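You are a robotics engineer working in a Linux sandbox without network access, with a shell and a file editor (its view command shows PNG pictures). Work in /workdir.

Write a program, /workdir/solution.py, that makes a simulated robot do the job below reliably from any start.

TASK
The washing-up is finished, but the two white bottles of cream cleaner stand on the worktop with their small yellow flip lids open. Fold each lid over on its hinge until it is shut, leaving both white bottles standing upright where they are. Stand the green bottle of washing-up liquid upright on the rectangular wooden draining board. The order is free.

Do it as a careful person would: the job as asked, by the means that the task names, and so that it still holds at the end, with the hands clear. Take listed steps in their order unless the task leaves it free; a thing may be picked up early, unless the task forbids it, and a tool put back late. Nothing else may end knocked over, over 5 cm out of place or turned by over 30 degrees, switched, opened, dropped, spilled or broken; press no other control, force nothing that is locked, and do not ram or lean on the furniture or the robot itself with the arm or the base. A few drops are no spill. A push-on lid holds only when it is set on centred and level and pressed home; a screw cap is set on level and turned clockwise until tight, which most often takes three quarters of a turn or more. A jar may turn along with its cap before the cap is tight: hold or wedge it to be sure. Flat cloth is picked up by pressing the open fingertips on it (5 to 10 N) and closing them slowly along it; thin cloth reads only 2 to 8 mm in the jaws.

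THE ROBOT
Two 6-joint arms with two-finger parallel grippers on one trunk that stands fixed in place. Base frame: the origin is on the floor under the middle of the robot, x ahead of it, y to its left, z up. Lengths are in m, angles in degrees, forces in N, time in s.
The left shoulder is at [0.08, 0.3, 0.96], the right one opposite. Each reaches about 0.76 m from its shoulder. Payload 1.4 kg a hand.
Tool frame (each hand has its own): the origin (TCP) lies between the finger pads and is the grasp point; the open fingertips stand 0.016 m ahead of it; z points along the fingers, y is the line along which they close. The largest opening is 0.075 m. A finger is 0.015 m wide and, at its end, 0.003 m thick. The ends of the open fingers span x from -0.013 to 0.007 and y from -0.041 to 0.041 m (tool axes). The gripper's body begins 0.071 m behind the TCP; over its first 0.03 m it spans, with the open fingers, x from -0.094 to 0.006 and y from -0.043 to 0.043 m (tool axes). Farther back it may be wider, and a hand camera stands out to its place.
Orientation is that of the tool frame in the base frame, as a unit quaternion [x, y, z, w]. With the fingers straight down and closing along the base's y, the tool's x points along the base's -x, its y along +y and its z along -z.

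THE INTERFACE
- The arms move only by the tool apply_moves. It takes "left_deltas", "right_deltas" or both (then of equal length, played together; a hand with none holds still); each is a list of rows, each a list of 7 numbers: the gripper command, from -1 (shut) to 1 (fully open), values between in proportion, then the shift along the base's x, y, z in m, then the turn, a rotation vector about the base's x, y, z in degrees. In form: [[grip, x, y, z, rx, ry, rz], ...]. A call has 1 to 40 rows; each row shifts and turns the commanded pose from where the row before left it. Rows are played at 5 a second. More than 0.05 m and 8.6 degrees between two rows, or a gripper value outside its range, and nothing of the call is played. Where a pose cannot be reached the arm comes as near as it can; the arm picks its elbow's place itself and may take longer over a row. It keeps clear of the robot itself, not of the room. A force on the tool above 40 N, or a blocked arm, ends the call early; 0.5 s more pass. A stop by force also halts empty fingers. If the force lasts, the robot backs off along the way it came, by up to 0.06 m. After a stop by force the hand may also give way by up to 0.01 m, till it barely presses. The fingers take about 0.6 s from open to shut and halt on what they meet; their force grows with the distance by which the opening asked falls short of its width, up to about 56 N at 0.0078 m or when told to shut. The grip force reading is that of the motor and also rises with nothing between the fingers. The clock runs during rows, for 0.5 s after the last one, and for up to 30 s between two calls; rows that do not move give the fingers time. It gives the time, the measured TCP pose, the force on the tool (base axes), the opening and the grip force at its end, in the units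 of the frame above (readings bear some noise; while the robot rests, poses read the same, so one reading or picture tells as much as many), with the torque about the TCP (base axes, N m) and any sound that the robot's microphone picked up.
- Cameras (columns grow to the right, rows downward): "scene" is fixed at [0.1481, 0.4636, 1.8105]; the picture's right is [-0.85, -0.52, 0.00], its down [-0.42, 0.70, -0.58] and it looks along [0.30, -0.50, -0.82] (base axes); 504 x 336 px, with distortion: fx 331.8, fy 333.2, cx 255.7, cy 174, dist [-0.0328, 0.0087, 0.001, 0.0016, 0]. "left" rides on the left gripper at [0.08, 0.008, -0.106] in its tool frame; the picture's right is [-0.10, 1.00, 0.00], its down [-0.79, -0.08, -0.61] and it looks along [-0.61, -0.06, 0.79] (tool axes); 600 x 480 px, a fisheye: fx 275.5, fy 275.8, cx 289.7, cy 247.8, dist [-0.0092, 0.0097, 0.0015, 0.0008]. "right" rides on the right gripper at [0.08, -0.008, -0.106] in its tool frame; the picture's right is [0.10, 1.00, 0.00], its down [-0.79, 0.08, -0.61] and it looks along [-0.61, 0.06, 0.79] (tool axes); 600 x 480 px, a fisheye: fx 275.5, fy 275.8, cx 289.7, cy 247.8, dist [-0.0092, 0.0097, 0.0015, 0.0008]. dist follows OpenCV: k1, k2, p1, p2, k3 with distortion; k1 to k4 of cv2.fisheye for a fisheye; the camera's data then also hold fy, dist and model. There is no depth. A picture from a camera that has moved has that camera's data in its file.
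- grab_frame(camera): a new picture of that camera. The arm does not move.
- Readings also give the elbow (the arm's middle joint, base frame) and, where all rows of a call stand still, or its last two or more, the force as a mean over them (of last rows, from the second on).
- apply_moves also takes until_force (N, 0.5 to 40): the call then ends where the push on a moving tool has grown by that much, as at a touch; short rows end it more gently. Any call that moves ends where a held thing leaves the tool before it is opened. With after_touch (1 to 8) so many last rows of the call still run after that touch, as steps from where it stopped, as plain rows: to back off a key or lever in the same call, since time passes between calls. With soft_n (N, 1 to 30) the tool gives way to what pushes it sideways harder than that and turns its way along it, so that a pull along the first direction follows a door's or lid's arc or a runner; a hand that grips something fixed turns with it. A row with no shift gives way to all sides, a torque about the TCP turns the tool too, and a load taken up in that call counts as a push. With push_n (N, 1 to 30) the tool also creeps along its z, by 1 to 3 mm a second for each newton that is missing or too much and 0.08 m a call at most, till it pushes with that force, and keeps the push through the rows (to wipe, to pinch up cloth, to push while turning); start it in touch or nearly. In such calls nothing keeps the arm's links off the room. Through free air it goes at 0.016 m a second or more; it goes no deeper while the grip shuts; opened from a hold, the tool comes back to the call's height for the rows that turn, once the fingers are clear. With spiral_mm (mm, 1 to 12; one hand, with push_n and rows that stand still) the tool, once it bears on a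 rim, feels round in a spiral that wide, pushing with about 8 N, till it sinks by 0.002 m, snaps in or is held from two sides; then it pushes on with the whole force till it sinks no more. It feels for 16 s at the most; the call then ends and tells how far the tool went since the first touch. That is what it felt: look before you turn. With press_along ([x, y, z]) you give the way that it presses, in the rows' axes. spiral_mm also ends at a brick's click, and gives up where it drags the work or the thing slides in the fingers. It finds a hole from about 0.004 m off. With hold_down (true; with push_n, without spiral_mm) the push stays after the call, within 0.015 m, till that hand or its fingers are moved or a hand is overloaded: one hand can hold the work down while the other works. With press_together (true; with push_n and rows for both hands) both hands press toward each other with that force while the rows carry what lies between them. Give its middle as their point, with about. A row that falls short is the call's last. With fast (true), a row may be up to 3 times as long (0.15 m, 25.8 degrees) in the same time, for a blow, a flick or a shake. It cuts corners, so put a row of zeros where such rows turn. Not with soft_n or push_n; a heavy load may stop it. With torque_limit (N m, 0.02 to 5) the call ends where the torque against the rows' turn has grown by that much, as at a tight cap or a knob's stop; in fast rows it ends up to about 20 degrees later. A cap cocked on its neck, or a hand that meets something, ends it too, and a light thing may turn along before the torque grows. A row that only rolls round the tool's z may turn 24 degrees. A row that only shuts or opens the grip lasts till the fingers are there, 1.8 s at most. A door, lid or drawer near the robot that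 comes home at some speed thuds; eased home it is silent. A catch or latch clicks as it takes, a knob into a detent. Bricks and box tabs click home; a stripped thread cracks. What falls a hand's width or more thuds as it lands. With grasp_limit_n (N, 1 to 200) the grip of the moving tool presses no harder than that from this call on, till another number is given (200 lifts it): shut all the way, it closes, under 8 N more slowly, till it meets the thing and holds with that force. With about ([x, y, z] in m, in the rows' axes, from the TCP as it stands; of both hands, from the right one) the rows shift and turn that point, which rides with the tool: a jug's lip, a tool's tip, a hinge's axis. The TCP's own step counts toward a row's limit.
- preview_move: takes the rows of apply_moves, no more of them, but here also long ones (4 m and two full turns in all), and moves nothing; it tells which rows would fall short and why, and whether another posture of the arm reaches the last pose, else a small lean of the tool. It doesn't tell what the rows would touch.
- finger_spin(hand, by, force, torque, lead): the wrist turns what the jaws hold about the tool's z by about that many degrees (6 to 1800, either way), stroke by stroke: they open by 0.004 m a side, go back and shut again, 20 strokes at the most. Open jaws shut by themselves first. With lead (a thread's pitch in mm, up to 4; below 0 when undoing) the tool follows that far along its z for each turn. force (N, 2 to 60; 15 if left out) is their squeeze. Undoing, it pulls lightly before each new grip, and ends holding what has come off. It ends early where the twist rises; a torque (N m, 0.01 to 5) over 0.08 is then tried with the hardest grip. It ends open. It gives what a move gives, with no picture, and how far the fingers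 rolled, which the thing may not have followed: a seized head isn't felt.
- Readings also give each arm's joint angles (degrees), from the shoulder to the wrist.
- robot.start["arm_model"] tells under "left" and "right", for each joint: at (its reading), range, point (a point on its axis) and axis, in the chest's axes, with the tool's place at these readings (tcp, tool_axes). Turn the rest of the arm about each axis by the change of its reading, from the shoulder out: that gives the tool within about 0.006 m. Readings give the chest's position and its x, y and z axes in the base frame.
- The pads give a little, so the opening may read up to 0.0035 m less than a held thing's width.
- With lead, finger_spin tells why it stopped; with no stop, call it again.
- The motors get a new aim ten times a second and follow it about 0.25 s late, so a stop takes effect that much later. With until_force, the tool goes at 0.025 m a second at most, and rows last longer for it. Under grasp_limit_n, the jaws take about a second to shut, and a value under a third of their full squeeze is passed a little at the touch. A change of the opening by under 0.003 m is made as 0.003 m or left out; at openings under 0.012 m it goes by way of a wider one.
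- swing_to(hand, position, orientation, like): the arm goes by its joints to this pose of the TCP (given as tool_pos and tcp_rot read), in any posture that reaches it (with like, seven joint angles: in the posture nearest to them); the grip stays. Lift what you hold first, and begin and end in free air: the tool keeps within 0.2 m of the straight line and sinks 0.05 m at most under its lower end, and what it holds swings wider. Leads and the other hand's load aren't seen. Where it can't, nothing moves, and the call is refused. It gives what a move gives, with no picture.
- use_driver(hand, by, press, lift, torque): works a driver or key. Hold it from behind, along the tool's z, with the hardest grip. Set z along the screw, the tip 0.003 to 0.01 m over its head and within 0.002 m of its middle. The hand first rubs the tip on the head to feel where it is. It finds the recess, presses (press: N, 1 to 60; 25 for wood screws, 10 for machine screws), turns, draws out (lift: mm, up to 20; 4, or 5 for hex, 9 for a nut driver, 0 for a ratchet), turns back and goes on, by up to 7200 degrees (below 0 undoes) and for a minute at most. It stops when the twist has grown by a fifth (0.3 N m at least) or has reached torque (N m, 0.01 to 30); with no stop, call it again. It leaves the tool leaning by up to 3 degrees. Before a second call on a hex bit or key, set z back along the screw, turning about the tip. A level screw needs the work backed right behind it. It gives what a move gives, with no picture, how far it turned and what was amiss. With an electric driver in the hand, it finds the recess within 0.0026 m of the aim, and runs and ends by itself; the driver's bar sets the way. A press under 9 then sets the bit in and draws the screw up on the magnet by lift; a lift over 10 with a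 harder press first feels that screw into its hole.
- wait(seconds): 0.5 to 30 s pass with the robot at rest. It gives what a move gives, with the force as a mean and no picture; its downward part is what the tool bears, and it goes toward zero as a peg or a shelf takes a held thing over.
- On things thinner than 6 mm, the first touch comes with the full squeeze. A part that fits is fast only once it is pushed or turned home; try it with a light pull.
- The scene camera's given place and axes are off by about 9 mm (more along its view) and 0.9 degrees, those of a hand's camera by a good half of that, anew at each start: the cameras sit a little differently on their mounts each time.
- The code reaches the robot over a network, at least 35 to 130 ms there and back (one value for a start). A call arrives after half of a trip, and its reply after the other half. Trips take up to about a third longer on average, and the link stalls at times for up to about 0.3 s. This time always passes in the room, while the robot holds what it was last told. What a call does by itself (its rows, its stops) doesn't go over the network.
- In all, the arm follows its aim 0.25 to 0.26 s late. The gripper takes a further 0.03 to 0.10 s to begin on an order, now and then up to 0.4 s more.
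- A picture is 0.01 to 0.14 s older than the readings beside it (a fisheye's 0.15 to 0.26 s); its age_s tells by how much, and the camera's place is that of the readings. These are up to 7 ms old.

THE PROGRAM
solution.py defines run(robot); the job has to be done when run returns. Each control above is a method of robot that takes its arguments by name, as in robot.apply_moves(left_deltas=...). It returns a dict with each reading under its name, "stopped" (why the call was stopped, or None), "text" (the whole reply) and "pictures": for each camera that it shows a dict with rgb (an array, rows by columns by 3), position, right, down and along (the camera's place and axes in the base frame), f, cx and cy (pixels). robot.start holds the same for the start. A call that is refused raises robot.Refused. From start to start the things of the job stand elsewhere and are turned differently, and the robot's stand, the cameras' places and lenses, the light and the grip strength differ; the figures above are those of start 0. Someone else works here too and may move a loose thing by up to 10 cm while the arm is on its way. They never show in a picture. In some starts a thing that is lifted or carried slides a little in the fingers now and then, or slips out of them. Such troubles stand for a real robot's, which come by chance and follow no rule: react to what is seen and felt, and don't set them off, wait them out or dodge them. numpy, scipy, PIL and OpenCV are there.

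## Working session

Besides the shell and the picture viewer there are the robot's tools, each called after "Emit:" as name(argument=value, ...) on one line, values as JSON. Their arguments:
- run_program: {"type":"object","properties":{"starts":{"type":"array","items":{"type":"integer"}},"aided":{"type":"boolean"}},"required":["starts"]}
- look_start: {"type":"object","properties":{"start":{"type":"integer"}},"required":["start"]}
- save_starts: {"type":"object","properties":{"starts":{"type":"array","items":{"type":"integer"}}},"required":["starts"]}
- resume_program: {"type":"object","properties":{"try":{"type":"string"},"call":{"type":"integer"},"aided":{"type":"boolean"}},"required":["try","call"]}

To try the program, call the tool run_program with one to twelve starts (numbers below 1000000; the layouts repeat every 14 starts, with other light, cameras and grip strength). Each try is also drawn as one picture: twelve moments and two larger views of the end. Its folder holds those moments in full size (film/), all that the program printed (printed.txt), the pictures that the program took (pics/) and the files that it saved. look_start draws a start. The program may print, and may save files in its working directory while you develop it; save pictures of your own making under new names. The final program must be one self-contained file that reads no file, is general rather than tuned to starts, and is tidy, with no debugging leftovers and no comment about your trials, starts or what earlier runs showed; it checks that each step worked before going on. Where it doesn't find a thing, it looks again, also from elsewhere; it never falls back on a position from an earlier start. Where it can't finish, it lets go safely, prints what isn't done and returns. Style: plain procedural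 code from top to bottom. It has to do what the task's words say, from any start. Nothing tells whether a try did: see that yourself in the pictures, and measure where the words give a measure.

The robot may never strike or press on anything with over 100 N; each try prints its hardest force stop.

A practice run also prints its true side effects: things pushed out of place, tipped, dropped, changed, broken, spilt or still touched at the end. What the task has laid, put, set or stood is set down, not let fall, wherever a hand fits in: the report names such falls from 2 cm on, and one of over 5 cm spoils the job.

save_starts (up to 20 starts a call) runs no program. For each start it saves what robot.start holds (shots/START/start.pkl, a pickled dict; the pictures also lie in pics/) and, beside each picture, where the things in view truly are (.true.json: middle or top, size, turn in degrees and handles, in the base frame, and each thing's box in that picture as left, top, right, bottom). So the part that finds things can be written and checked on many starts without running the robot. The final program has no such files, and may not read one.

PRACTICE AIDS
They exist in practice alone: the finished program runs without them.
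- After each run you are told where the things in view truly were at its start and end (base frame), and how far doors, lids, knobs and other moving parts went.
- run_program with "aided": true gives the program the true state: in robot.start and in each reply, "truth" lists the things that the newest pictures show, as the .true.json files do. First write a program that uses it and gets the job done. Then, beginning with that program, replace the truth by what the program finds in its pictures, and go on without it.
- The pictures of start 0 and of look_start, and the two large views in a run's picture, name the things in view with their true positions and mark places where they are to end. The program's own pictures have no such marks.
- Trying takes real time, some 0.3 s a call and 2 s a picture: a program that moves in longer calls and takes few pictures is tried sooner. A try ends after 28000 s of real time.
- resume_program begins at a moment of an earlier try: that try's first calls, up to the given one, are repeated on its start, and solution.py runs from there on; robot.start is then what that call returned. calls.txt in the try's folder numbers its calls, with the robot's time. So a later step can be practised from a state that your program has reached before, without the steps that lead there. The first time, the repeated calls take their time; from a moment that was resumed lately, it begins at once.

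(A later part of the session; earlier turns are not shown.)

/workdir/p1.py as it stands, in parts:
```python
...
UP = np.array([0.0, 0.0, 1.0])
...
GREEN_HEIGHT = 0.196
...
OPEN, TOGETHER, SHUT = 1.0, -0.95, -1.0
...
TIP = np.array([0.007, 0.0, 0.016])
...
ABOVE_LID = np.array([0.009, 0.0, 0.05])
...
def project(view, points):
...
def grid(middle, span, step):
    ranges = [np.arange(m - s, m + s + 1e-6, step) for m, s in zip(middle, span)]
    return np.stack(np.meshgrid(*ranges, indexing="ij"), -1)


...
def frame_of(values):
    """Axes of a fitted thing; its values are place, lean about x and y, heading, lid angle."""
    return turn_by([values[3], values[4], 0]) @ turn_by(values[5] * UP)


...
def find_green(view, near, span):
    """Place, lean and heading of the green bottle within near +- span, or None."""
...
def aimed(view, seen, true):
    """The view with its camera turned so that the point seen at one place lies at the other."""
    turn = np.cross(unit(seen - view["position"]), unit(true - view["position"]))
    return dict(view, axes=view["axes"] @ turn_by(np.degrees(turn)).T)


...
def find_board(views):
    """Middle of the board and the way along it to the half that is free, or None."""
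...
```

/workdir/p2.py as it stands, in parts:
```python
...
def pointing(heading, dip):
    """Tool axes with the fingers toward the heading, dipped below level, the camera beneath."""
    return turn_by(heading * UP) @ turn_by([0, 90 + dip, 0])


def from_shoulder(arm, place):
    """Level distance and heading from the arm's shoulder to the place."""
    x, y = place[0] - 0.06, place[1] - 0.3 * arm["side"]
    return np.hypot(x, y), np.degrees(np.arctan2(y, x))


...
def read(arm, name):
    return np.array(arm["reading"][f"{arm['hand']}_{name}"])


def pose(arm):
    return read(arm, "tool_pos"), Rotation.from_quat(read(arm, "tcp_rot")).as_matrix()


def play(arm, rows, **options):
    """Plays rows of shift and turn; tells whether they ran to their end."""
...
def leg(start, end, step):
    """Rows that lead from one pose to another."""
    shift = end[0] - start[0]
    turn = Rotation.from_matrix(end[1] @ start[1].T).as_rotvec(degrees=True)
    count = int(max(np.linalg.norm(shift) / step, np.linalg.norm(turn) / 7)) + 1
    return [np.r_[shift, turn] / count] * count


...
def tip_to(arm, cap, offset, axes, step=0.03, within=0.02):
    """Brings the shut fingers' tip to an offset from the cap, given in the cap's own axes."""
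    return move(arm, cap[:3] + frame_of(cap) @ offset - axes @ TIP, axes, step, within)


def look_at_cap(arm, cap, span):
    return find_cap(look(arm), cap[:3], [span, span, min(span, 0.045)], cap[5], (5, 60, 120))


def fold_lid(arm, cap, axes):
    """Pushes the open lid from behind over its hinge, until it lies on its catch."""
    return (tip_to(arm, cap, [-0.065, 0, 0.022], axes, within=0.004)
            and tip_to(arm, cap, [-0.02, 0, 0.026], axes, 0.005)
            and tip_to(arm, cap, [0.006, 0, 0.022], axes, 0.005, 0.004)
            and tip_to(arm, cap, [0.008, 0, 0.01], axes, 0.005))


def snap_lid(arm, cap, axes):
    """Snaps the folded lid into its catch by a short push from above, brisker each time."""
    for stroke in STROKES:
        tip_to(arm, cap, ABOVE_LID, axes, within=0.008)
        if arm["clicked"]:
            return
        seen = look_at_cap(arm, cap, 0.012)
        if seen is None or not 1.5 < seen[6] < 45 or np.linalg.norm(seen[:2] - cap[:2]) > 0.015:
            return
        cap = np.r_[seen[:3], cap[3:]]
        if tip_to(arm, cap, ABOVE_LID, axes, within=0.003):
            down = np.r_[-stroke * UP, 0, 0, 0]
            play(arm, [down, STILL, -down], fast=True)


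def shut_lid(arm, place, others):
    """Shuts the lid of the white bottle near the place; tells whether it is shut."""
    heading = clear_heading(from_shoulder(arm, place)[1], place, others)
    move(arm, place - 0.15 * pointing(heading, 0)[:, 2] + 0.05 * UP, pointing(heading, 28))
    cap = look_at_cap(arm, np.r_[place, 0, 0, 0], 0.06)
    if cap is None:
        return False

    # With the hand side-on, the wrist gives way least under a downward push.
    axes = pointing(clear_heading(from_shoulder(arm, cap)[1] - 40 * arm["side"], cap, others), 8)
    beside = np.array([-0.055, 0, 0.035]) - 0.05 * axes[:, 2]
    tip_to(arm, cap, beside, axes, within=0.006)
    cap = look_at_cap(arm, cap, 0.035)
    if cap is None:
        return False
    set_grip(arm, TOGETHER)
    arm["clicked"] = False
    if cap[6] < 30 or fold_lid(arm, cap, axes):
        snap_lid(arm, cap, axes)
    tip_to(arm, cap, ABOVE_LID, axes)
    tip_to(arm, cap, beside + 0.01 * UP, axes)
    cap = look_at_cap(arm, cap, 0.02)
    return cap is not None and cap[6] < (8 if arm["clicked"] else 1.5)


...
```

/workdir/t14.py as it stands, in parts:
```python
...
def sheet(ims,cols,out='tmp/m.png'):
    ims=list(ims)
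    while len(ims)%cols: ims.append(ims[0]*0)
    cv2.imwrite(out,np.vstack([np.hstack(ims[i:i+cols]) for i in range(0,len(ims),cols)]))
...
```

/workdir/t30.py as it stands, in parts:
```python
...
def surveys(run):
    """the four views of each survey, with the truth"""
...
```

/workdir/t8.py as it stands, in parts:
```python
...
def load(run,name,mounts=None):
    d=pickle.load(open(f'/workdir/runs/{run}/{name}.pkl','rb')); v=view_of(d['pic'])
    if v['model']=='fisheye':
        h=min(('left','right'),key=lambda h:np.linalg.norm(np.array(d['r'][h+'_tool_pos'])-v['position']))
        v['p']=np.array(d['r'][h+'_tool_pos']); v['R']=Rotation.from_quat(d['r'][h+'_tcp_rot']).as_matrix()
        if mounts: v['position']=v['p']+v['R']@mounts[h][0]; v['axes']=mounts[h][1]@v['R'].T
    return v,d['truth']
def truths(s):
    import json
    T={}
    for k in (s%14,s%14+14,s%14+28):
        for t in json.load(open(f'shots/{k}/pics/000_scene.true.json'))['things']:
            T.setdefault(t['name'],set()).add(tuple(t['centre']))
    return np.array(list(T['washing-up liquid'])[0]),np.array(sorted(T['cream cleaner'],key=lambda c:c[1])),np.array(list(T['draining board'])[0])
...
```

```bash
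cd /workdir; cp p1.py p1_028.py; cp p2.py p2_028.py; python3 - <<'E'
s=open('p2.py').read()
a=s.index('def fold_lid'); b=s.index('def snap_lid')
s=s[:a]+'''def raise_lid(arm, cap, axes):
    """Pushes the open lid upright from behind; tells whether it followed. The finger rises with
    the lid's rim, since a level push can jam there and lean the bottle instead."""
    if not (tip_to(arm, cap, [-0.07, 0, -0.01], axes, within=0.004)
            and tip_to(arm, cap, [-0.028, 0, 0.028], axes, 0.006)):
        return False
    seen = look_at_cap(arm, cap, 0.02)
    return seen is not None and seen[6] < 105


def fold_lid(arm, cap, axes):
    """Pushes the upright lid on over its hinge, until it lies on its catch."""
    return (tip_to(arm, cap, [-0.015, 0, 0.028], axes, 0.005)
            and tip_to(arm, cap, [0.006, 0, 0.022], axes, 0.005, 0.004)
            and tip_to(arm, cap, [0.008, 0, 0.01], axes, 0.005))


'''+s[b:]
s=s.replace('''    if cap[6] < 30 or fold_lid(arm, cap, axes):
        snap_lid(arm, cap, axes)
    tip_to(arm, cap, ABOVE_LID, axes)
''','''    if cap[6] < 30 or (raise_lid(arm, cap, axes) and fold_lid(arm, cap, axes)):
        snap_lid(arm, cap, axes)
        tip_to(arm, cap, ABOVE_LID, axes)
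''').replace('(5, 60, 120)','(5, 50, 85, 120)')
open('p2.py','w').write(s)
E
cat > e12.py <<'E'
def run(robot):
    arm=dict(robot=robot,hand=HAND,side=1 if HAND=='left' else -1,reading=robot.start,grip=TOGETHER,mount_share=1,clicked=False)
    cap=np.array(CAP); cap[:3]+=ERR
    axes=pointing(from_shoulder(arm,cap)[1]-40*arm['side'],8)
    tip_to(arm, cap, [-0.07, 0, -0.01], axes, within=0.004)
    end=cap[:3]+frame_of(cap)@[-0.028,0,0.028]-axes@TIP
    rows=leg(pose(arm),(end,axes),0.006)
    play(arm,rows[:3])
    for r in rows[3:]: play(arm,[r])
    fold_lid(arm,cap,axes)
E
(cat p1.py p2.py; echo "HAND='left';CAP=[0.530,0.274,1.116,4.016,-0.632,-0.479,122.2];ERR=[0,0,0.007]"; cat e12.py dbg.py) > solution.py; python3 -c "import solution"; for r in 027_start62 027_start41 027_start49 028_start58 028_start66 028_start60; do grep -E "^ *[0-9]+ t[0-9.]+ r n4 g-0.95 d\[0 0 0\]" -B1 runs/$r/log.txt | cut -c1-130 | head -2; done
```

```text
     find_cap [  0.4798  -0.1056   1.113   -2.0196  -1.2808   1.542  121.0707]
 79 t118.3 r n4 g-0.95 d[0 0 0] r[0 0 0] -> [ 0.3994 -0.1582  1.166 ] y65.9 d7.5 r-0.2 F[-2  0 -2] w0.0022/0     L1 0.0[0.48, 0.09
     find_cap [  0.5393  -0.1108   1.0976  -1.3156   2.0117  -0.6616 120.1689]
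 58 t90.7 r n4 g-0.95 d[0 0 0] r[0 0 0] -> [ 0.4555 -0.1663  1.1552] y62.0 d7.3 r-0.3 F[-2  1 -1] w0.0019/0     L1 0.0[0.53, 0.087
     find_cap [  0.5373   0.0078   1.1014  -2.0543  -0.1509   0.5051 121.2055]
 58 t87.0 r n4 g-0.95 d[0 0 0] r[0 0 0] -> [ 0.4647 -0.0498  1.1503] y73.9 d7.6 r-0.2 F[-4  0 -2] w0.0027/0     L1 -0.0[0.53, 0.21
     find_cap [  0.539   -0.1542   1.1129  -5.1014  -3.5296   0.6922 121.9274]
 64 t89.5 r n4 g-0.95 d[0 0 0] r[0 0 0] -> [ 0.4465 -0.1999  1.1693] y58.2 d7.3 r-0.2 F[ 1 -1  2] w0.0027/0    
     find_cap [  0.5325  -0.0505   1.1051  -0.1114  -0.182   -0.7051 118.8756]
 57 t89.6 r n4 g-0.95 d[0 0 0] r[0 0 0] -> [ 0.4527 -0.1065  1.1623] y68.2 d7.4 r-0.0 F[-1  0 -1] w0.0023/0    
     find_cap [  0.5343  -0.057    1.1137  -2.5092  -1.2928   0.1169 122.0274]
 56 t83.9 r n4 g-0.95 d[0 0 0] r[0 0 0] -> [ 0.4552 -0.1094  1.1712] y67.7 d7.6 r-0.5 F[-2  0  0] w0.0023/0    
```

Emit:
resume_program(try="028_start64", call=40, aided=true)

```text
start 64: the program ran to its end; ended at 76 s after 12 calls; force stops 0; side effects: cream cleaner lid is still touched; cream cleaner lid does not stay where it was left; picture: runs/032_start64/film.png
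truly, at the start (base frame, m): cream cleaner flip lid middle [0.5, 0.27, 1.122], turned to 120.0 degrees (shut 0.0, open 150.0); second cream cleaner flip lid middle [0.48, 0.07, 1.122], turned to 120.0 degrees (shut 0.0, open 150.0); washing-up liquid middle [0.405, -0.195, 1.012], turned -48.0 degrees; draining board middle [0.733, 0.01, 0.91], turned -90.0 degrees; magnetic card middle [0.491, -0.448, 1.135], turned 180.0 degrees; magnetic card middle [0.407, -0.448, 1.13], turned -180.0 degrees; magnetic card middle [0.652, -0.448, 1.121], turned 180.0 degrees; magnetic landscape picture middle [0.568, -0.448, 1.274], turned -180.0 degrees; magnetic note pad middle [0.426, -0.448, 1.291], turned -180.0 degrees; cream cleaner middle [0.533, 0.27, 1.003], turned 90.0 degrees; end top drawer middle [0.56, -0.127, 0.735], slid to 0.0 (shut 0.0, open 0.4); magnetic card middle [0.781, -0.448, 1.222], turned -180.0 degrees; cream cleaner middle [0.513, 0.07, 1.003], turned 90.0 degrees; magnetic card middle [0.719, -0.448, 1.369], turned 180.0 degrees; magnetic card middle [0.788, -0.448, 1.326], turned 180.0 degrees; pastry brush middle [0.734, 0.077, 1.05], turned -67.0 degrees
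truly, at the end (base frame, m): cream cleaner flip lid middle [0.529, 0.27, 1.119], turned to 27.4 degrees (shut 0.0, open 150.0); second cream cleaner flip lid middle [0.48, 0.07, 1.122], turned to 120.0 degrees (shut 0.0, open 150.0); washing-up liquid middle [0.711, -0.104, 1.033], turned -48.0 degrees; draining board middle [0.733, 0.01, 0.91], turned -90.0 degrees; cream cleaner middle [0.533, 0.27, 1.003], turned 90.0 degrees; magnetic card middle [0.407, -0.448, 1.13], turned -180.0 degrees; fork middle [0.757, 0.275, 0.992], turned 68.0 degrees; wooden spatula middle [0.685, 0.117, 1.056], turned 164.0 degrees; cream cleaner middle [0.513, 0.07, 1.003], turned 90.0 degrees; wooden spoon middle [0.738, 0.141, 1.06], turned 63.0 degrees; magnetic note pad middle [0.426, -0.448, 1.291], turned -180.0 degrees; magnetic card middle [0.491, -0.448, 1.135], turned 180.0 degrees; enamel jug middle [0.689, 0.09, 1.02], turned -148.0 degrees; fork middle [0.792, 0.264, 0.977], turned 153.0 degrees; soup spoon middle [0.792, 0.307, 0.992], turned 11.0 degrees; pastry brush middle [0.734, 0.077, 1.05], turned -67.0 degrees
truly, parts that move: cream cleaner flip lid turns from 0 (shut) to 150 (open) degrees: 120 at the start, 27.4 to 120 on the way, 27.4 at the end; second cream cleaner flip lid turns from 0 (shut) to 150 (open) degrees: 120 at the start, 120 to 120 on the way, 120 at the end; end top drawer slides from 0 (shut) to 400 (open) mm: 0 at the start, 0 to 0 on the way, 0 at the end; worktop light switch turns from -10 (shut) to 10 (open) degrees: 10 at the start, 10 to 10 on the way, 10 at the end
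```

```bash
cd /workdir; cat runs/032_start64/log.txt | grep -v picture | cut -c1-140
```

```text
  1 t63.9 l n3 g-0.95 d[ 18 -26 -50] r[0 1 0] -> [0.4492 0.2871 1.1245] y-43.1 d7.6 r0.4 F[0 1 2] w0.0017/0     L1 120.0[0.513, 0.27, 1.107]
  2 t65.1 l n3 g-0.95 d[12 -1 11] r[0 0 0] -> [0.461  0.2861 1.1326] y-43.2 d7.8 r0.2 F[-3  0 -2] w0.0017/0     L1 120.0[0.513, 0.27, 1.107]
  3 t65.9 l n1 g-0.95 d[4 0 4] r[0 0 0] -> [0.4654 0.2849 1.136 ] y-43.3 d7.8 r0.1 F[-5 -2 -5] w0.0017/0     L1 120.0[0.513, 0.27, 1.107] L2
  4 t66.7 l n1 g-0.95 d[4 0 4] r[0 0 0] -> [0.4692 0.2842 1.1398] y-43.5 d7.7 r0.1 F[-3 -1 -2] w0.0017/0     L1 117.8[0.513, 0.27, 1.107] L2
  5 t67.6 l n1 g-0.95 d[4 0 4] r[0 0 0] -> [0.4742 0.2837 1.1433] y-43.5 d7.8 r0.1 F[-6 -2 -4] w0.0017/0     L1 108.8[0.513, 0.27, 1.107] L2
  6 t68.5 l n1 g-0.95 d[4 0 4] r[0 0 0] -> [0.4769 0.2823 1.1465] y-43.4 d7.8 r0.0 F[-5 -1 -3] w0.0017/0     L1 102.9[0.513, 0.27, 1.107] L2
  7 t69.3 l n1 g-0.95 d[4 0 4] r[0 0 0] -> [0.4823 0.2828 1.1502] y-43.5 d7.8 r0.1 F[-4 -1 -4] w0.0017/0     L1 94.3[0.513, 0.27, 1.107] L2 
  8 t70.1 l n1 g-0.95 d[4 0 4] r[0 0 0] -> [0.4861 0.2821 1.1537] y-43.5 d7.8 r0.1 F[-4 -1 -3] w0.0017/0     L1 89.4[0.513, 0.27, 1.107] L2 
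  9 t70.9 l n1 g-0.95 d[4 0 4] r[0 0 0] -> [0.4907 0.2815 1.1567] y-43.5 d7.8 r0.1 F[-3  1 -2] w0.0017/0     L1 83.0[0.513, 0.27, 1.107] L2 
 10 t72.3 l n4 g-0.95 d[13  1  3] r[0 0 0] -> [0.5028 0.2824 1.1605] y-43.2 d8.1 r0.0 F[-3 -1 -3] w0.0017/0     L1 65.0[0.513, 0.27, 1.107] 
 11 t74.2 l n6 g-0.95 d[22  0 -6] r[0 0 0] -> [0.5234 0.2828 1.1524] y-43.3 d8.6 r-0.6 F[-5 -2 -4] w0.0017/0     L1 31.7[0.513, 0.27, 1.107]
 12 t75.6 l n4 g-0.95 d[  4   1 -10] r[ 0 -1  0] -> [0.5285 0.2841 1.15  ] y-42.8 d7.4 r0.7 F[-1  0  2] w0.0017/0     L1 27.4[0.513, 0.27, 1
```

```bash
cd /workdir; (cat p1.py p2.py; echo "HAND='right';CAP=[0.5373,0.0078,1.1014,-2.0543,-0.1509,0.5051,121.2];ERR=[0,0.004,0.006]"; cat e12.py dbg.py) > solution.py; python3 -c "import solution"
```

```text
(no output)
```

Emit:
resume_program(try="027_start49", call=58, aided=true)

```text
start 49: the program ran to its end; ended at 99 s after 11 calls; force stops 0; side effects: cream cleaner lid is still touched; cream cleaner lid does not stay where it was left; picture: runs/033_start49/film.png
truly, at the start (base frame, m): cream cleaner flip lid middle [0.517, 0.21, 1.122], turned to 120.0 degrees (shut 0.0, open 150.0); second cream cleaner flip lid middle [0.497, 0.01, 1.122], turned to 120.0 degrees (shut 0.0, open 150.0); washing-up liquid middle [0.459, -0.127, 1.012], turned -64.0 degrees; draining board middle [0.75, -0.05, 0.91], turned -90.0 degrees; cream cleaner middle [0.55, 0.21, 1.003], turned 90.0 degrees; end top drawer middle [0.61, -0.277, 0.735], slid to 0.0 (shut 0.0, open 0.4); cream cleaner middle [0.53, 0.01, 1.003], turned 90.0 degrees; sink cupboard right door middle [0.423, 0.198, 0.481], turned to 0.0 degrees (shut 0.0, open 100.0)
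truly, at the end (base frame, m): cream cleaner flip lid middle [0.55, 0.21, 1.11], turned to -0.0 degrees (shut 0.0, open 150.0); second cream cleaner flip lid middle [0.528, 0.01, 1.116], turned to 17.8 degrees (shut 0.0, open 150.0); washing-up liquid middle [0.706, -0.14, 1.033], turned -73.0 degrees; draining board middle [0.75, -0.05, 0.91], turned -90.0 degrees; cream cleaner middle [0.53, 0.01, 1.003], turned 90.0 degrees; wooden spatula middle [0.702, 0.057, 1.056], turned 164.0 degrees; enamel jug middle [0.706, 0.03, 1.02], turned -148.0 degrees; pastry brush middle [0.751, 0.017, 1.05], turned -67.0 degrees; cream cleaner middle [0.55, 0.21, 1.003], turned 90.0 degrees; wooden spoon middle [0.755, 0.081, 1.06], turned 63.0 degrees; fork middle [0.774, 0.215, 0.992], turned 68.0 degrees; cutlery drainer middle [0.81, 0.205, 0.97], turned -90.0 degrees; soup spoon middle [0.809, 0.247, 0.992], turned 11.0 degrees
truly, parts that move: cream cleaner flip lid turns from 0 (shut) to 150 (open) degrees: 120 at the start, 0 to 120 on the way, -0 at the end; second cream cleaner flip lid turns from 0 (shut) to 150 (open) degrees: 120 at the start, 17.8 to 120 on the way, 17.8 at the end; end top drawer slides from 0 (shut) to 400 (open) mm: 0 at the start, 0 to 0 on the way, 0 at the end; sink cupboard right door turns from 0 (shut) to 100 (open) degrees: 0 at the start, 0 to 0 on the way, 0 at the end; microwave timer turns from 0 (shut) to 280 (open) degrees: 0 at the start, 0 to 0 on the way, 0 at the end; worktop light switch turns from -10 (shut) to 10 (open) degrees: 10 at the start, 10 to 10 on the way, 10 at the end
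```

```bash
cd /workdir; cat runs/033_start49/log.txt | grep -v picture | sed -E 's/F\[.*L2/L2/' | cut -c1-140; (cat p1.py p2.py; echo "HAND='right';CAP=[0.5373,0.0078,1.1014,-2.0543,-0.1509,0.5051,121.2];ERR=[0.005,-0.004,-0.006]"; cat e12.py dbg.py) > solution.py
```

```text
  1 t88.4 r n4 g-0.95 d[ -2  46 -44] r[ 0  0 -1] -> [ 0.4648 -0.0046  1.1108] y73.5 d7.6 r-0.9 L2 120.0[0.51, 0.01, 1.107] G [0.706, -0.14, 
  2 t89.6 r n3 g-0.95 d[13  1 11] r[0 0 0] -> [ 0.476  -0.0032  1.117 ] y73.1 d7.7 r-0.7 L2 120.0[0.51, 0.01, 1.107] G [0.706, -0.14, 1.033]
  3 t90.3 r n1 g-0.95 d[4 0 4] r[0 0 0] -> [ 0.4807 -0.0022  1.1208] y72.8 d7.6 r-0.6 L2 120.0[0.51, 0.01, 1.107] G [0.706, -0.14, 1.033] ti
  4 t91.1 r n1 g-0.95 d[4 0 4] r[0 0 0] -> [ 0.4855 -0.0022  1.124 ] y72.8 d7.6 r-0.6 L2 116.2[0.51, 0.01, 1.107] G [0.706, -0.14, 1.033] ti
  5 t91.8 r n1 g-0.95 d[4 0 4] r[0 0 0] -> [ 0.4906 -0.0021  1.1275] y72.9 d8.1 r0.1 L2 106.9[0.51, 0.01, 1.107] G [0.706, -0.14, 1.033] til
  6 t92.6 r n1 g-0.95 d[4 0 4] r[0 0 0] -> [ 0.4948 -0.0012  1.131 ] y72.8 d8.3 r0.2 L2 99.7[0.51, 0.01, 1.107] G [0.706, -0.14, 1.033] tilt
  7 t93.4 r n1 g-0.95 d[4 0 4] r[0 0 0] -> [ 0.5    -0.0009  1.1349] y72.8 d8.3 r0.4 L2 90.7[0.51, 0.01, 1.107] G [0.706, -0.14, 1.033] tilt
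  8 t94.1 r n1 g-0.95 d[4 0 4] r[0 0 0] -> [0.5041 0.0002 1.139 ] y72.8 d8.3 r0.4 L2 84.1[0.51, 0.01, 1.107] G [0.706, -0.14, 1.033] tilt 0 
  9 t95.5 r n4 g-0.95 d[14 -2  6] r[0 0 0] -> [ 0.5171 -0.002   1.1456] y72.9 d8.1 r0.6 L2 63.4[0.51, 0.01, 1.107] G [0.706, -0.14, 1.033] t
 10 t97.3 r n6 g-0.95 d[22  0 -7] r[ 0 -1  0] -> [ 0.5394 -0.0012  1.1414] y72.9 d7.9 r-0.1 L2 34.1[0.51, 0.01, 1.107] G [0.706, -0.14, 1.03
 11 t98.6 r n4 g-0.95 d[  2  -1 -15] r[0 0 0] -> [ 0.5418 -0.0019  1.1311] y73.3 d7.7 r-0.3 L2 17.8[0.51, 0.01, 1.107] G [0.706, -0.14, 1.03
```

Emit:
resume_program(try="027_start49", call=58, aided=true)

```text
start 49: the program ran to its end; ended at 101 s after 13 calls; force stops 0; side effects: cream cleaner lid is still touched; picture: runs/034_start49/film.png
truly, at the start (base frame, m): cream cleaner flip lid middle [0.517, 0.21, 1.122], turned to 120.0 degrees (shut 0.0, open 150.0); second cream cleaner flip lid middle [0.497, 0.01, 1.122], turned to 120.0 degrees (shut 0.0, open 150.0); washing-up liquid middle [0.459, -0.127, 1.012], turned -64.0 degrees; draining board middle [0.75, -0.05, 0.91], turned -90.0 degrees; cream cleaner middle [0.55, 0.21, 1.003], turned 90.0 degrees; end top drawer middle [0.61, -0.277, 0.735], slid to 0.0 (shut 0.0, open 0.4); cream cleaner middle [0.53, 0.01, 1.003], turned 90.0 degrees; sink cupboard right door middle [0.423, 0.198, 0.481], turned to 0.0 degrees (shut 0.0, open 100.0)
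truly, at the end (base frame, m): cream cleaner flip lid middle [0.55, 0.21, 1.11], turned to -0.0 degrees (shut 0.0, open 150.0); second cream cleaner flip lid middle [0.53, 0.01, 1.112], turned to 5.2 degrees (shut 0.0, open 150.0); washing-up liquid middle [0.706, -0.14, 1.033], turned -73.0 degrees; draining board middle [0.75, -0.05, 0.91], turned -90.0 degrees; cream cleaner middle [0.53, 0.01, 1.003], turned 90.0 degrees; wooden spatula middle [0.702, 0.057, 1.056], turned 164.0 degrees; enamel jug middle [0.706, 0.03, 1.02], turned -148.0 degrees; pastry brush middle [0.751, 0.017, 1.05], turned -67.0 degrees; wooden spoon middle [0.755, 0.081, 1.06], turned 63.0 degrees; cream cleaner middle [0.55, 0.21, 1.003], turned 90.0 degrees; fork middle [0.774, 0.215, 0.992], turned 68.0 degrees; soup spoon middle [0.836, 0.176, 0.991], turned -144.0 degrees; cutlery drainer middle [0.81, 0.205, 0.97], turned -90.0 degrees; soup spoon middle [0.809, 0.247, 0.992], turned 11.0 degrees; fork middle [0.846, 0.218, 0.992], turned -68.0 degrees
truly, parts that move: cream cleaner flip lid turns from 0 (shut) to 150 (open) degrees: 120 at the start, -0 to 120 on the way, -0 at the end; second cream cleaner flip lid turns from 0 (shut) to 150 (open) degrees: 120 at the start, 5.2 to 120 on the way, 5.2 at the end; end top drawer slides from 0 (shut) to 400 (open) mm: 0 at the start, 0 to 0 on the way, 0 at the end; sink cupboard right door turns from 0 (shut) to 100 (open) degrees: 0 at the start, 0 to 0 on the way, 0 at the end
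```

```bash
cd /workdir; cat runs/034_start49/log.txt | grep -v picture | sed -E 's/F\[.*L2/L2/' | cut -c1-140
```

```text
  1 t88.4 r n4 g-0.95 d[  3  38 -56] r[ 0  0 -2] -> [ 0.4696 -0.0125  1.0996] y72.1 d7.6 r-1.0 L2 120.0[0.51, 0.01, 1.107] G [0.706, -0.14, 
  2 t89.3 r n2 g-0.95 d[-2  1 -5] r[0 1 0] -> [ 0.4684 -0.0126  1.0938] y72.2 d8.1 r-0.0 L2 120.0[0.51, 0.01, 1.107] G [0.706, -0.14, 1.033]
  3 t90.5 r n3 g-0.95 d[12  1 12] r[0 0 0] -> [ 0.479  -0.0101  1.1012] y72.1 d8.1 r0.1 L2 120.0[0.51, 0.01, 1.107] G [0.706, -0.14, 1.033] 
  4 t91.3 r n1 g-0.95 d[4 0 4] r[0 0 0] -> [ 0.4829 -0.0098  1.1039] y72.2 d8.1 r0.2 L2 120.0[0.51, 0.01, 1.107] G [0.706, -0.14, 1.033] til
  5 t92.0 r n1 g-0.95 d[4 0 4] r[0 0 0] -> [ 0.4874 -0.0103  1.1072] y72.1 d8.1 r0.3 L2 120.0[0.51, 0.01, 1.107] G [0.706, -0.14, 1.033] til
  6 t92.8 r n1 g-0.95 d[4 0 4] r[0 0 0] -> [ 0.4921 -0.009   1.1114] y72.0 d8.2 r0.3 L2 109.9[0.51, 0.01, 1.107] G [0.706, -0.14, 1.033] til
  7 t93.5 r n1 g-0.95 d[4 0 4] r[0 0 0] -> [ 0.4965 -0.0085  1.1153] y72.0 d8.2 r0.4 L2 100.0[0.51, 0.01, 1.107] G [0.706, -0.14, 1.033] til
  8 t94.3 r n1 g-0.95 d[4 0 4] r[0 0 0] -> [ 0.5002 -0.0075  1.1197] y72.1 d8.3 r0.4 L2 90.8[0.51, 0.01, 1.107] G [0.706, -0.14, 1.033] tilt
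  9 t95.1 r n1 g-0.95 d[4 0 4] r[0 0 0] -> [ 0.5025 -0.0081  1.1231] y72.3 d8.3 r0.6 L2 83.4[0.51, 0.01, 1.107] G [0.706, -0.14, 1.033] tilt
 10 t95.8 r n1 g-0.95 d[4 0 4] r[0 0 0] -> [ 0.506  -0.0073  1.1284] y72.3 d8.3 r0.6 L2 72.1[0.51, 0.01, 1.107] G [0.706, -0.14, 1.033] tilt
 11 t97.4 r n5 g-0.95 d[17 -2  4] r[ 0 -1  0] -> [ 0.5237 -0.0069  1.1345] y72.3 d8.0 r0.3 L2 40.0[0.51, 0.01, 1.107] G [0.706, -0.14, 1.033
 12 t99.2 r n6 g-0.95 d[20 -3 -8] r[0 0 0] -> [ 0.5439 -0.0107  1.1265] y72.2 d8.0 r0.3 L2 9.9[0.51, 0.01, 1.107] G [0.706, -0.14, 1.033] ti
 13 t100.5 r n4 g-0.95 d[  2   1 -12] r[0 0 0] -> [ 0.5462 -0.0099  1.1233] y72.0 d7.4 r-0.9 L2 5.2[0.51, 0.01, 1.107] G [0.706, -0.14, 1.03
```

```bash
cd /workdir; python3 sm.py 027; python3 sm.py 028; cat > t34.py <<'E'
import re,glob,sys,numpy as np
rows=[]
for d in sorted(sum((glob.glob(f'runs/{p}_start*') for p in sys.argv[1:]),[])):
    L=open(d+'/log.txt').read().split('\n'); base={}; last={}
    for l in L:
        cur={n:(float(a),np.array(eval('['+p+']'))) for n,a,p in re.findall(r'(L[12]) (-?[\d.]+)\[([^\]]*)\]',l)}
        for n in cur: base.setdefault(n,cur[n][1])
        if 'TAP' in l and cur:
            m=re.search(r' ([lr]) n3 g\S+ d\[ *\S+ +\S+ +(\S+)\].*-> \[([^\]]*)\] y(\S+)',l)
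            p=np.array(m.group(3).split(),float); h=float(m.group(4)); tip=p[:2]+0.016*np.array([np.cos(np.radians(h)),np.sin(np.radians(h))])
            n=min(cur,key=lambda n:np.linalg.norm(base[n][:2]+[0.029,0]-tip))
            rows.append((d[5:],m.group(1),-int(m.group(2)),h,last[n][0],cur[n][0],*np.round((cur[n][1]-last[n][1])[:2]*1000)))
        last.update(cur)
for s in sorted({r[2] for r in rows}):
    R=[r for r in rows if r[2]==s]
    print(s,len(R),'shut',sum(abs(r[5])<1 for r in R),'rock',[(r[0][4:],r[1],int(r[3]),int(r[4]),int(r[5]),int(r[6]),int(r[7])) for r in R if max(abs(r[6]),abs(r[7]))>1])
for hand in 'lr':
  for lo,hi in ((0,40),(40,50),(50,60),(60,70),(70,90)):
    R=[r for r in rows if r[1]==hand and lo<=abs(r[3])<hi and r[2]==60]
    print(hand,lo,hi,len(R),sum(abs(r[5])<1 for r in R))
E
python3 t34.py 019 021 025 026 027
```

```text
027_start39 mount0.82 S w29 mount0.79 S l-60 l-75! l-60 l-75! | 
027_start40 mount0.60 S w30 mount0.61 S l-60! r-60! | 
027_start41 mount0.79 12:nog S w29 mount0.80 S l-60! r-60! | 
027_start44 S S w29 S l-60! r-60 r-75! | 
027_start45 mount0.82 S w29 mount0.80 35:nog S l-60 l-75! l-60 l-75! | 
027_start46 S w30 36:nog S l-60! r-60 r-75 r-90! | 
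027_start47 mount0.82 S w30 mount0.82 S mount0.82 mount0.74 l-60 l-75! r-60 r-75! | 
027_start49 mount0.85 S w30 mount0.87 32:nog S l-60! r-60 r-75! | 
027_start50 mount0.73 S w30 26:[stopped in row 7 (right hand): the held thing left] w0 mount0.60 S w30 mount0.61 56:nog S l-60! r-60! | 
027_start51 mount0.88 S w29 S l-60 l-75! r-60 r-75! | 
027_start52 S w29 35:nog S l-60 l-75! r-60! | 
027_start62 mount0.84 S w29 22:[stopped in row 6 (right hand): the held thing left] w0 S w29 S l-60! r-60 r-75! | 
028_start58 mount0.88 S w30 S l-60! r-60! | 
028_start59 S w28 34:nog S l-60 l-75! l-60 l-75! | 
028_start60 S w29 31:nog S l-60! r-60 79:nog S r-60 r-75! | 
028_start64 S w30 34:nog S 46:nocap 49:nocap S l-60! 93:nocap S | 
028_start66 S w30 S l-60! r-60! | 
028_start67 mount0.80 S w29 mount0.82 S l-60! l-60 l-75! | 
028_start68 mount0.77 S w30 mount0.80 31:nog S l-60! r-60 r-75! | 
028_start69 mount0.79 S w30 mount0.82 31:nog S l-60 l-75! r-60 r-75! | 
028_start70 mount0.85 S w29 mount0.84 S l-60! r-60! | 
028_start71 mount0.88 S w30 mount0.87 32:nog S mount0.77 l-60! r-60 r-75! | 
028_start73 S w28 31:nog S l-60 l-75! l-60 l-75! | 
028_start75 mount0.83 S w30 mount0.83 S mount0.84 mount0.82 l-60! r-60! | 
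60 81 shut 44 rock [('start49', 'l', -50, 22, 0, 4, 0), ('start51', 'r', 66, 9, 5, -2, 0), ('start62', 'r', 66, 15, 5, 11, 0)]
75 36 shut 32 rock [('start3', 'l', -66, 5, 0, -4, 1), ('start29', 'l', -54, 19, 5, -3, 0), ('start29', 'l', -54, 22, 5, -4, 0), ('start44', 'r', 57, 15, 0, -2, 0), ('start46', 'r', 67, 17, 5, -2, 0)]
90 4 shut 3 rock [('start26', 'r', 53, 24, 24, 3, 0), ('start29', 'l', -54, 5, 0, -4, 0), ('start46', 'r', 67, 5, 0, -8, 0)]
105 1 shut 1 rock []
l 0 40 2 0
l 40 50 6 1
l 50 60 23 12
l 60 70 14 9
l 70 90 3 3
r 0 40 0 0
r 40 50 0 0
r 50 60 5 1
r 60 70 22 13
r 70 90 6 5
```

```bash
cd /workdir; cat t27.py; cat t30.py; python3 t27.py 021 025 026 027 | cut -c1-200
```

```text
from t8 import *
import re,glob
for d in sorted(sum((glob.glob(f'runs/{r}_start*') for r in sys.argv[1:]),[])):
    s=int(d.split('start')[1]); G,W,B=truths(s)
    L=open(d+'/log.txt').read().replace('\n        ',' ').split('\n'); out=[]; g=[]
    for l in L:
        x=np.array(re.findall(r'-?\d+\.\d*(?:e-?\d+)?',l),float)
        if 'find_green' in l: g.append(x)
        if 'find_board' in l and len(x):
            gg=g[-1] if len(g[-1]) else g[-4]
            if not out: out.append('green %s'%np.round((gg[:2]-G[:2])*1000).astype(int))
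            out.append('board %s %d'%(np.round((x[:2]-B[:2])*1000).astype(int),np.degrees(np.arctan2(x[3],-x[4]))))
    print(d[5:].ljust(14),s%14,' '.join(out))
from t14 import *
import multiprocessing as mp, importlib
mods=[importlib.import_module(m) for m in sys.argv[2:]]
runs=sorted(r[5:] for k in sys.argv[1].split(',') for r in glob.glob(f'runs/{k}_start*'))
def surveys(run):
    """the four views of each survey, with the truth"""
    L=open(f'runs/{run}/log.txt').read().split('\n'); M={}; pics=[]; out=[]
    for l in L:
        m=re.match(r' *(\d+) picture (\w+)',l)
        if m: k,h=int(m.group(1)),m.group(2); pics.append(k)
        if 'camera_mount' in l and float(l.split()[-1])>M.get(h+'q',-1):
            v,_=load(run,f'v{k}'); M[h],M[h+'q']=camera_mount(v,v['p'],v['R'],0.075)
        if 'find_board' in l: out.append((pics[-4:],dict(M)))
    return out
def job(run):
    f=f'tmp/sv_{run}.pkl'
    if not os.path.exists(f): pickle.dump(surveys(run),open(f,'wb'))
    S=pickle.load(open(f,'rb')); _,W,B=truths(int(run.split('start')[1])); out=''
    for ks,M in (S[0],S[-1]):
        V=[load(run,f'v{k}',M) for k in ks]; G=[t for v,T in V for t in T or [] if t['name']=='washing-up liquid'][-1]; G=np.array(G['centre'])+[0,0,.084]
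        out+=run[:3]+run[9:].ljust(4)
        for m in mods:
            views=[v for v,T in V]; h=G[2]
            g=[m.find_green(v,[0.55,-0.1,h],[0.3,0.6,0.06*(v['model']=='fisheye')]) for v in views]
            green=next(g[i] for i in (3,0,2,1) if g[i] is not None)
            views=[m.aimed(v,s[:3]-0.1*UP,np.r_[green[:2],h-0.1]) for v,s in zip(views,g) if s is not None]
            w=m.find_whites(views); b=m.find_board(views); e=lambda a,b:'%d,%d'%tuple(np.round((a-b)[:2]*1000))
            out+=(' | g '+' '.join('-' if x is None else e(x[:3],G) for x in g)+' w '+' '.join(e(x,W[np.argmin(np.linalg.norm(W-x,axis=1))]) for x in w)+' b '+e(b[0],B)+('' if b[1][1]<0 else ' FLIP')).ljust(66)
        out+='\n'
    return out
if __name__=='__main__':
    with mp.Pool(2) as p: print(''.join(p.map(job,runs)))
021_start14    0 green [10  8] board [9 7] 2 board [9 9] 2 board [7 8] 2 board [9 8] 2 board [13 11] 0 board [-3 -1] 0
021_start16    2 green [23  1] board [30 -2] 2 board [24  5] 0
021_start18    4 green [11  5] board [27  4] 2 board [ 6 10] 0
021_start21    7 green [-11 -10] board [-1 -5] 0 board [-19   0] 0
021_start24    10 green [ 9 -1] board [19 -6] 0 board [ 0 -5] 0
021_start25    11 green [ 9 -2] board [12 -5] -2 board [  4 -11] -2
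021_start26    12 green [-4 -8] board [  1 -21] -2 board [-17 -18] -2
021_start27    13 green [-7 -4] board [-13  -3] 0 board [-8 -6] -180
025_start14    0 green [10  8] board [11  7] 2 board [12  9] 2 board [7 8] 2 board [9 7] 2 board [12  8] 2 board [13  6] 2 board [7 8] 2 board [7 7] 2 board [11  8] 2 board [ 7 10] 2 board [9 8] 2 boa
025_start28    0 green [10 10] board [ 4 10] 2 board [ 9 10] 2 board [44 12] 14 board [54 10] 11 board [185  19] 14 board [21 15] 11 board [45 13] 11 board [55 10] 11 board [186  26] 14 board [186  35
025_start29    1 green [-8  0] board [-38   8] 11 board [-39   8] 11 board [-26   9] 2
025_start31    3 green [28  2] board [50  4] 0 board [8 2] -2
025_start33    5 green [ 4 -9] board [ 13 -15] 2 board [-6 -9] 0
025_start37    9 green [6 9] board [11  8] 0 board [10 17] 0
026_start14    0 green [11  8] board [11  7] 2 board [-6 10] 0
026_start17    3 green [29  0] board [48  7] 2 board [-25   7] -5
026_start18    4 green [11  5] board [26  4] 2 board [26  8] 0 board [23  3] 2 board [6 9] 0
026_start28    0 green [ 9 10] board [7 9] 2 board [-3 13] 0
026_start29    1 green [-8  1] board [-39   8] 11 board [-29   9] 2
026_start42    0 green [10 10] board [12  8] 2 board [-3 12] 0
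027_start39    11 green [11 -1] board [ 9 -2] -2 board [ 0 -7] 0
027_start40    12 green [  0 -10] board [  4 -20] 0 board [-16 -16] 0
027_start41    13 green [-2 -5] board [-3 -9] 0 board [ -7 -14] -2
027_start44    2 green [25  0] board [33 -5] 2 board [32 -5] 2 board [17  3] 0
027_start45    3 green [29  0] board [48  4] 2 board [ 7 -2] -2
027_start46    4 green [11  4] board [20  3] 2 board [5 8] 0
027_start47    5 green [ 5 -9] board [ 12 -15] 2 board [ -2 -10] 0
027_start49    7 green [-14 -10] board [-12  -3] 0 board [-17   3] 0
027_start50    8 green [ 4 -2] board [ 16 -18] -2 board [ 21 -15] -2 board [ -6 -14] -5
027_start51    9 green [9 9] board [15  4] 2 board [17 14] 0
027_start52    10 green [11 -2] board [15 -5] 2 board [-4 -8] 0
027_start62    6 green [9 9] board [17  4] 2 board [15  5] 2 board [12 13] 0
```

```bash
cd /workdir; cat > t35.py <<'E'
from t14 import *
import p1 as m
from t30 import surveys
rows=[]
for run in sys.argv[2:]:
    f=f'tmp/sv_{run}.pkl'
    if not os.path.exists(f): pickle.dump(surveys(run),open(f,'wb'))
    S=pickle.load(open(f,'rb')); _,W,B=truths(int(run.split('start')[1]))
    ks,M=S[0]
    views=[load(run,f'v{k}',M)[0] for k in ks]; h=0.9+GREEN_HEIGHT
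    g=[m.find_green(v,[0.55,-0.1,h],[0.3,0.6,0.06*(v['model']=='fisheye')]) for v in views]
    green=next(g[i] for i in (3,0,2,1) if g[i] is not None)
    views=[m.aimed(v,s[:3]-0.1*UP,np.r_[green[:2],h-0.1]) for v,s in zip(views,g) if s is not None]
    b=m.find_board(views)
    cells=grid([0.7,B[1],0.91],[0.3,0.3,0],0.002)[:,:,0][::-1,::-1]
    top=[];bot=[]
    for v in views:
        uv=project(v,cells).astype(np.float32)
        im=cv2.remap(v['rgb'][:,:,::-1],uv[...,0],uv[...,1],cv2.INTER_LINEAR)
        w=cv2.remap((v['wood']-v['dark']).astype(np.float32),uv[...,0],uv[...,1],cv2.INTER_LINEAR); w=np.repeat((127+127*w).astype(np.uint8)[...,None],3,2)
        for I in (im,w):
            for mid,way,c in ((B,np.array([0,1.,0]),(0,255,0)),(b[0],b[1],(0,0,255))):
                P=np.array([mid+a*0.17*way+c_*0.1*np.cross(UP,way) for a,c_ in((1,1),(1,-1),(-1,-1),(-1,1))])
                cv2.polylines(I,[np.c_[(cells[0,0,1]-P[:,1])/0.002,(cells[0,0,0]-P[:,0])/0.002].astype(np.int32)],True,c,1)
        top.append(im); bot.append(w)
    while len(top)<4: top.append(top[0]*0); bot.append(top[0]*0)
    rows+=top+bot
sheet(rows,4)
E
OMP_NUM_THREADS=1 python3 t35.py 999 026_start29 028_start71
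```

```text
Traceback (most recent call last):
  File "/workdir/t35.py", line 3, in <module>
    from t30 import surveys
  File "/workdir/t30.py", line 3, in <module>
    mods=[importlib.import_module(m) for m in sys.argv[2:]]
          ~~~~~~~~~~~~~~~~~~~~~~~^^^
ModuleNotFoundError: No module named '026_start29'
```

```bash
cd /workdir; python3 - <<'E'
s=open('t30.py').read()
a=s.index('def surveys'); b=s.index('def job')
open('sv.py','w').write('from t14 import *\n'+s[a:b])
E
sed -i 's/from t30 import surveys/from sv import surveys/; s/sys.argv\[2:\]/sys.argv[1:]/' t35.py; OMP_NUM_THREADS=1 python3 t35.py 026_start29 028_start71
```

```text
(no output)
```

View /workdir/tmp/m.png

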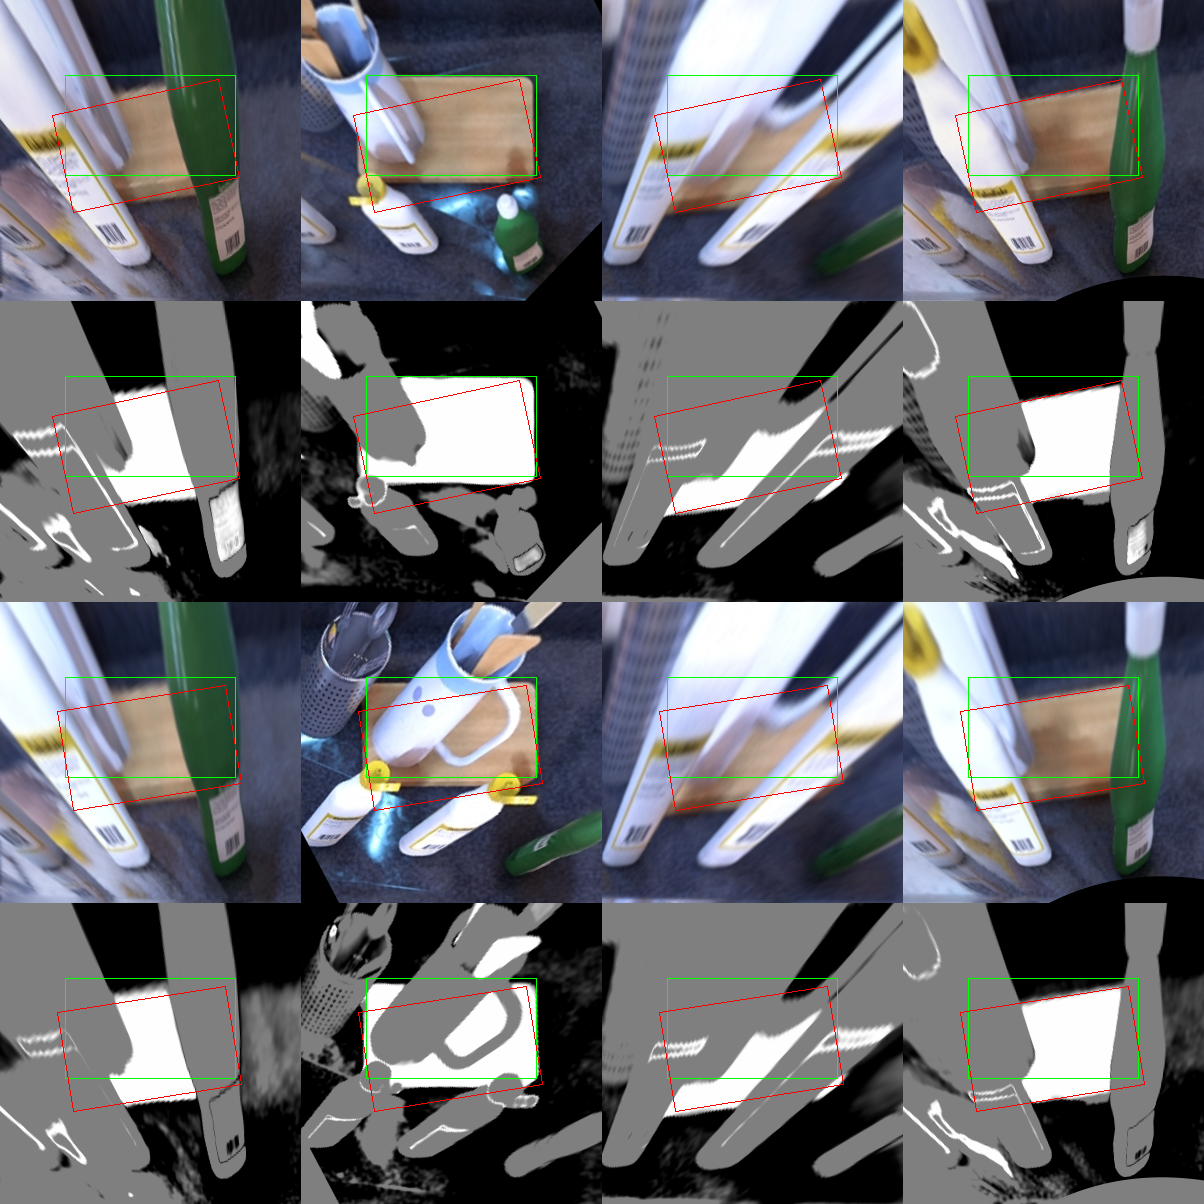

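```bash
cd /workdir; cat > t36.py <<'E'
from t14 import *
import p1 as m, multiprocessing as mp
from sv import surveys
runs=sorted(r[5:] for k in sys.argv[1].split(',') for r in glob.glob(f'runs/{k}_start*'))
def spot(b):
    free=b[1]; nearer=np.cross(UP,free)*-np.sign(np.cross(UP,free)[0]); return b[0]+0.09*free+0.025*nearer
def job(run):
    f=f'tmp/sv_{run}.pkl'
    if not os.path.exists(f): pickle.dump(surveys(run),open(f,'wb'))
    S=pickle.load(open(f,'rb')); s=int(run.split('start')[1]); G,W,B=truths(s)
    ks,M=S[0]
    views=[load(run,f'v{k}',M)[0] for k in ks]; h=0.9+GREEN_HEIGHT
    g=[m.find_green(v,[0.55,-0.1,h],[0.3,0.6,0.06*(v['model']=='fisheye')]) for v in views]
    green=next(g[i] for i in (3,0,2,1) if g[i] is not None)
    views=[m.aimed(v,s[:3]-0.1*UP,np.r_[green[:2],h-0.1]) for v,s in zip(views,g) if s is not None]
    sc=[v for v in views if v['model']!='fisheye']
    fin=re.findall(r' G (\[[^\]]*\])',open(f'runs/{run}/log.txt').read())
    e=lambda a:('%d,%d'%tuple(np.round(a[:2]*1000))).ljust(9)
    true=spot((B,np.array([0,-1.,0])))
    out='%2d %s g %s fin %s'%(s%14,run.ljust(12),e(green[:3]-G),e(np.array(eval(fin[-1]))-true) if fin else ' '*9)
    for V in (views,views+sc*2,views+sc*5,sc):
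        b=m.find_board(V) if V else None
        out+=' | '+('-' if b is None else e(spot(b)-true)+'%3d'%np.degrees(np.arctan2(b[1][0],-b[1][1])))
    return out
if __name__=='__main__':
    with mp.Pool(2) as p: print('\n'.join(sorted(p.map(job,runs))))
E
nproc; time OMP_NUM_THREADS=1 python3 t36.py 021,026,027,028
```

```text
2
 0 021_start14  g 11,8      fin 11,6      | 16,6       3 | 17,9       0 | 18,9       0 | 20,9       0
 0 026_start14  g 11,8      fin 31,6      | 16,5       3 | 17,9       0 | 19,10      0 | 20,9       0
 0 026_start28  g 10,9      fin 27,5      | 12,8       3 | 10,12      0 | 10,11      0 | 11,11      0
 0 026_start42  g 11,10     fin 30,7      | 16,6       3 | 14,8       0 | 15,7       0 | 14,6       0
 0 028_start70  g 12,8      fin           | 19,9       0 | 22,10      0 | 23,10      0 | 24,10      0
 1 026_start29  g -10,2     fin -19,17    | -24,5     12 | -13,10     0 | -10,10     0 | -5,8       0
 1 028_start71  g -8,3      fin           | -27,-2     9 | -23,4      0 | -16,4      0 | -12,5      0
 2 021_start16  g 19,3      fin 9,0       | 30,-1      3 | 34,1       3 | 35,4       3 | 39,7       0
 2 027_start44  g 20,2      fin 18,-19    | 31,-3      3 | 33,-2      3 | 34,1       0 | 37,2       0
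 2 028_start58  g 18,3      fin           | 24,-4      3 | 23,-1      0 | 25,-1      0 | 25,-1      0
 3 026_start17  g 31,-2     fin 16,-37    | 55,5       3 | 36,4       0 | 33,4       0 | 20,0      -2
 3 027_start45  g 28,-1     fin 19,-39    | 48,4       0 | 41,1       3 | 37,2       3 | 32,5       0
 3 028_start59  g 33,-1     fin           | 60,1       0 | 53,-3      0 | 40,-5     -2 | 42,-7      0
 3 028_start73  g 36,0      fin           | 41,5       0 | 36,-2      0 | 36,-6      0 | 35,-11     0
 4 021_start18  g 13,5      fin 0,-5      | 28,3       3 | 20,7       0 | 18,8       0 | 7,6       -2
 4 026_start18  g 12,5      fin 18,2      | 28,3       3 | 19,7       0 | 17,7       0 | 5,5       -2
 4 027_start46  g 11,4      fin 13,-3     | 25,2       3 | 16,5       0 | 13,5       0 | 12,5       0
 4 028_start60  g 14,4      fin           | 32,1       3 | 26,4       0 | 18,4      -2 | 15,3      -2
 5 027_start47  g 5,-9      fin 17,-14    | 17,-16     3 | 15,-9      0 | 16,-8      0 | 16,-7      0
 5 028_start75  g 5,-8      fin           | 15,-15     3 | 13,-11     0 | 14,-9      0 | 15,-8      0
 6 027_start62  g 10,8      fin 20,1      | 22,2       3 | 17,3       3 | 15,3       3 | 11,6       0
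 7 021_start21  g -15,-10   fin -7,2      | -9,-6      0 | -11,-7     0 | -11,-7     0 | -13,-9     0
 7 027_start49  g -11,-9    fin -19,0     | -8,-4      0 | -11,-6     0 | -12,-7     0 | -13,-9     0
 8 027_start50  g 4,-3      fin 5,-26     | 12,-17    -2 | 8,-21     -2 | 7,-22     -2 | 6,-23     -2
 8 028_start64  g 4,-4      fin           | 23,-13     0 | 20,-11     0 | 17,-11     0 | 15,-10     0
 9 027_start51  g -1,9      fin 16,-4     | 10,3       3 | 8,5        3 | 7,6        3 | 7,9        3
10 021_start24  g 9,-1      fin 2,-16     | 18,-5      0 | 14,-6      0 | 13,-6      0 | 10,-6      0
10 027_start52  g 12,-2     fin -2,-15    | 19,-4      0 | 14,-6      3 | 13,-1      0 | 12,-1      0
10 028_start66  g 11,-1     fin           | 26,-8      3 | 18,-3      0 | 15,-1      0 | 5,-1      -2
11 021_start25  g 9,-3      fin -19,-33   | 7,-4      -2 | 17,-4      0 | 19,-3      0 | 21,-3      0
11 027_start39  g 11,-1     fin -14,-26   | 5,-2      -2 | 8,-3      -2 | 18,-3      0 | 24,-7      3
11 028_start67  g 13,-3     fin           | 16,-4      0 | 21,-7      0 | 24,-9      0 | 31,-13     3
12 021_start26  g -4,-8     fin -12,-23   | -4,-19    -2 | -2,-12     0 | -2,-9      0 | -2,-5      0
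12 027_start40  g 0,-9      fin -6,-23    | 1,-17      0 | 0,-15      0 | 0,-14      0 | 1,-12      0
12 028_start68  g -3,-8     fin           | 1,-22      0 | -10,-21   -2 | -4,-20     0 | -3,-12     0
13 021_start27  g -7,-4     fin -22,-1    | -15,-2     0 | -14,1      0 | -12,1      0 | -12,2      0
13 027_start41  g 5,-6      fin -15,-4    | 7,-15      3 | 8,-9       0 | 9,-9       0 | 9,-8       0
13 028_start69  g -5,-4     fin           | -4,-10     3 | -2,-8      0 | -8,-9     -2 | -7,-11    -2
real	1m47.405s
user	3m12.934s
sys	0m6.266s
```

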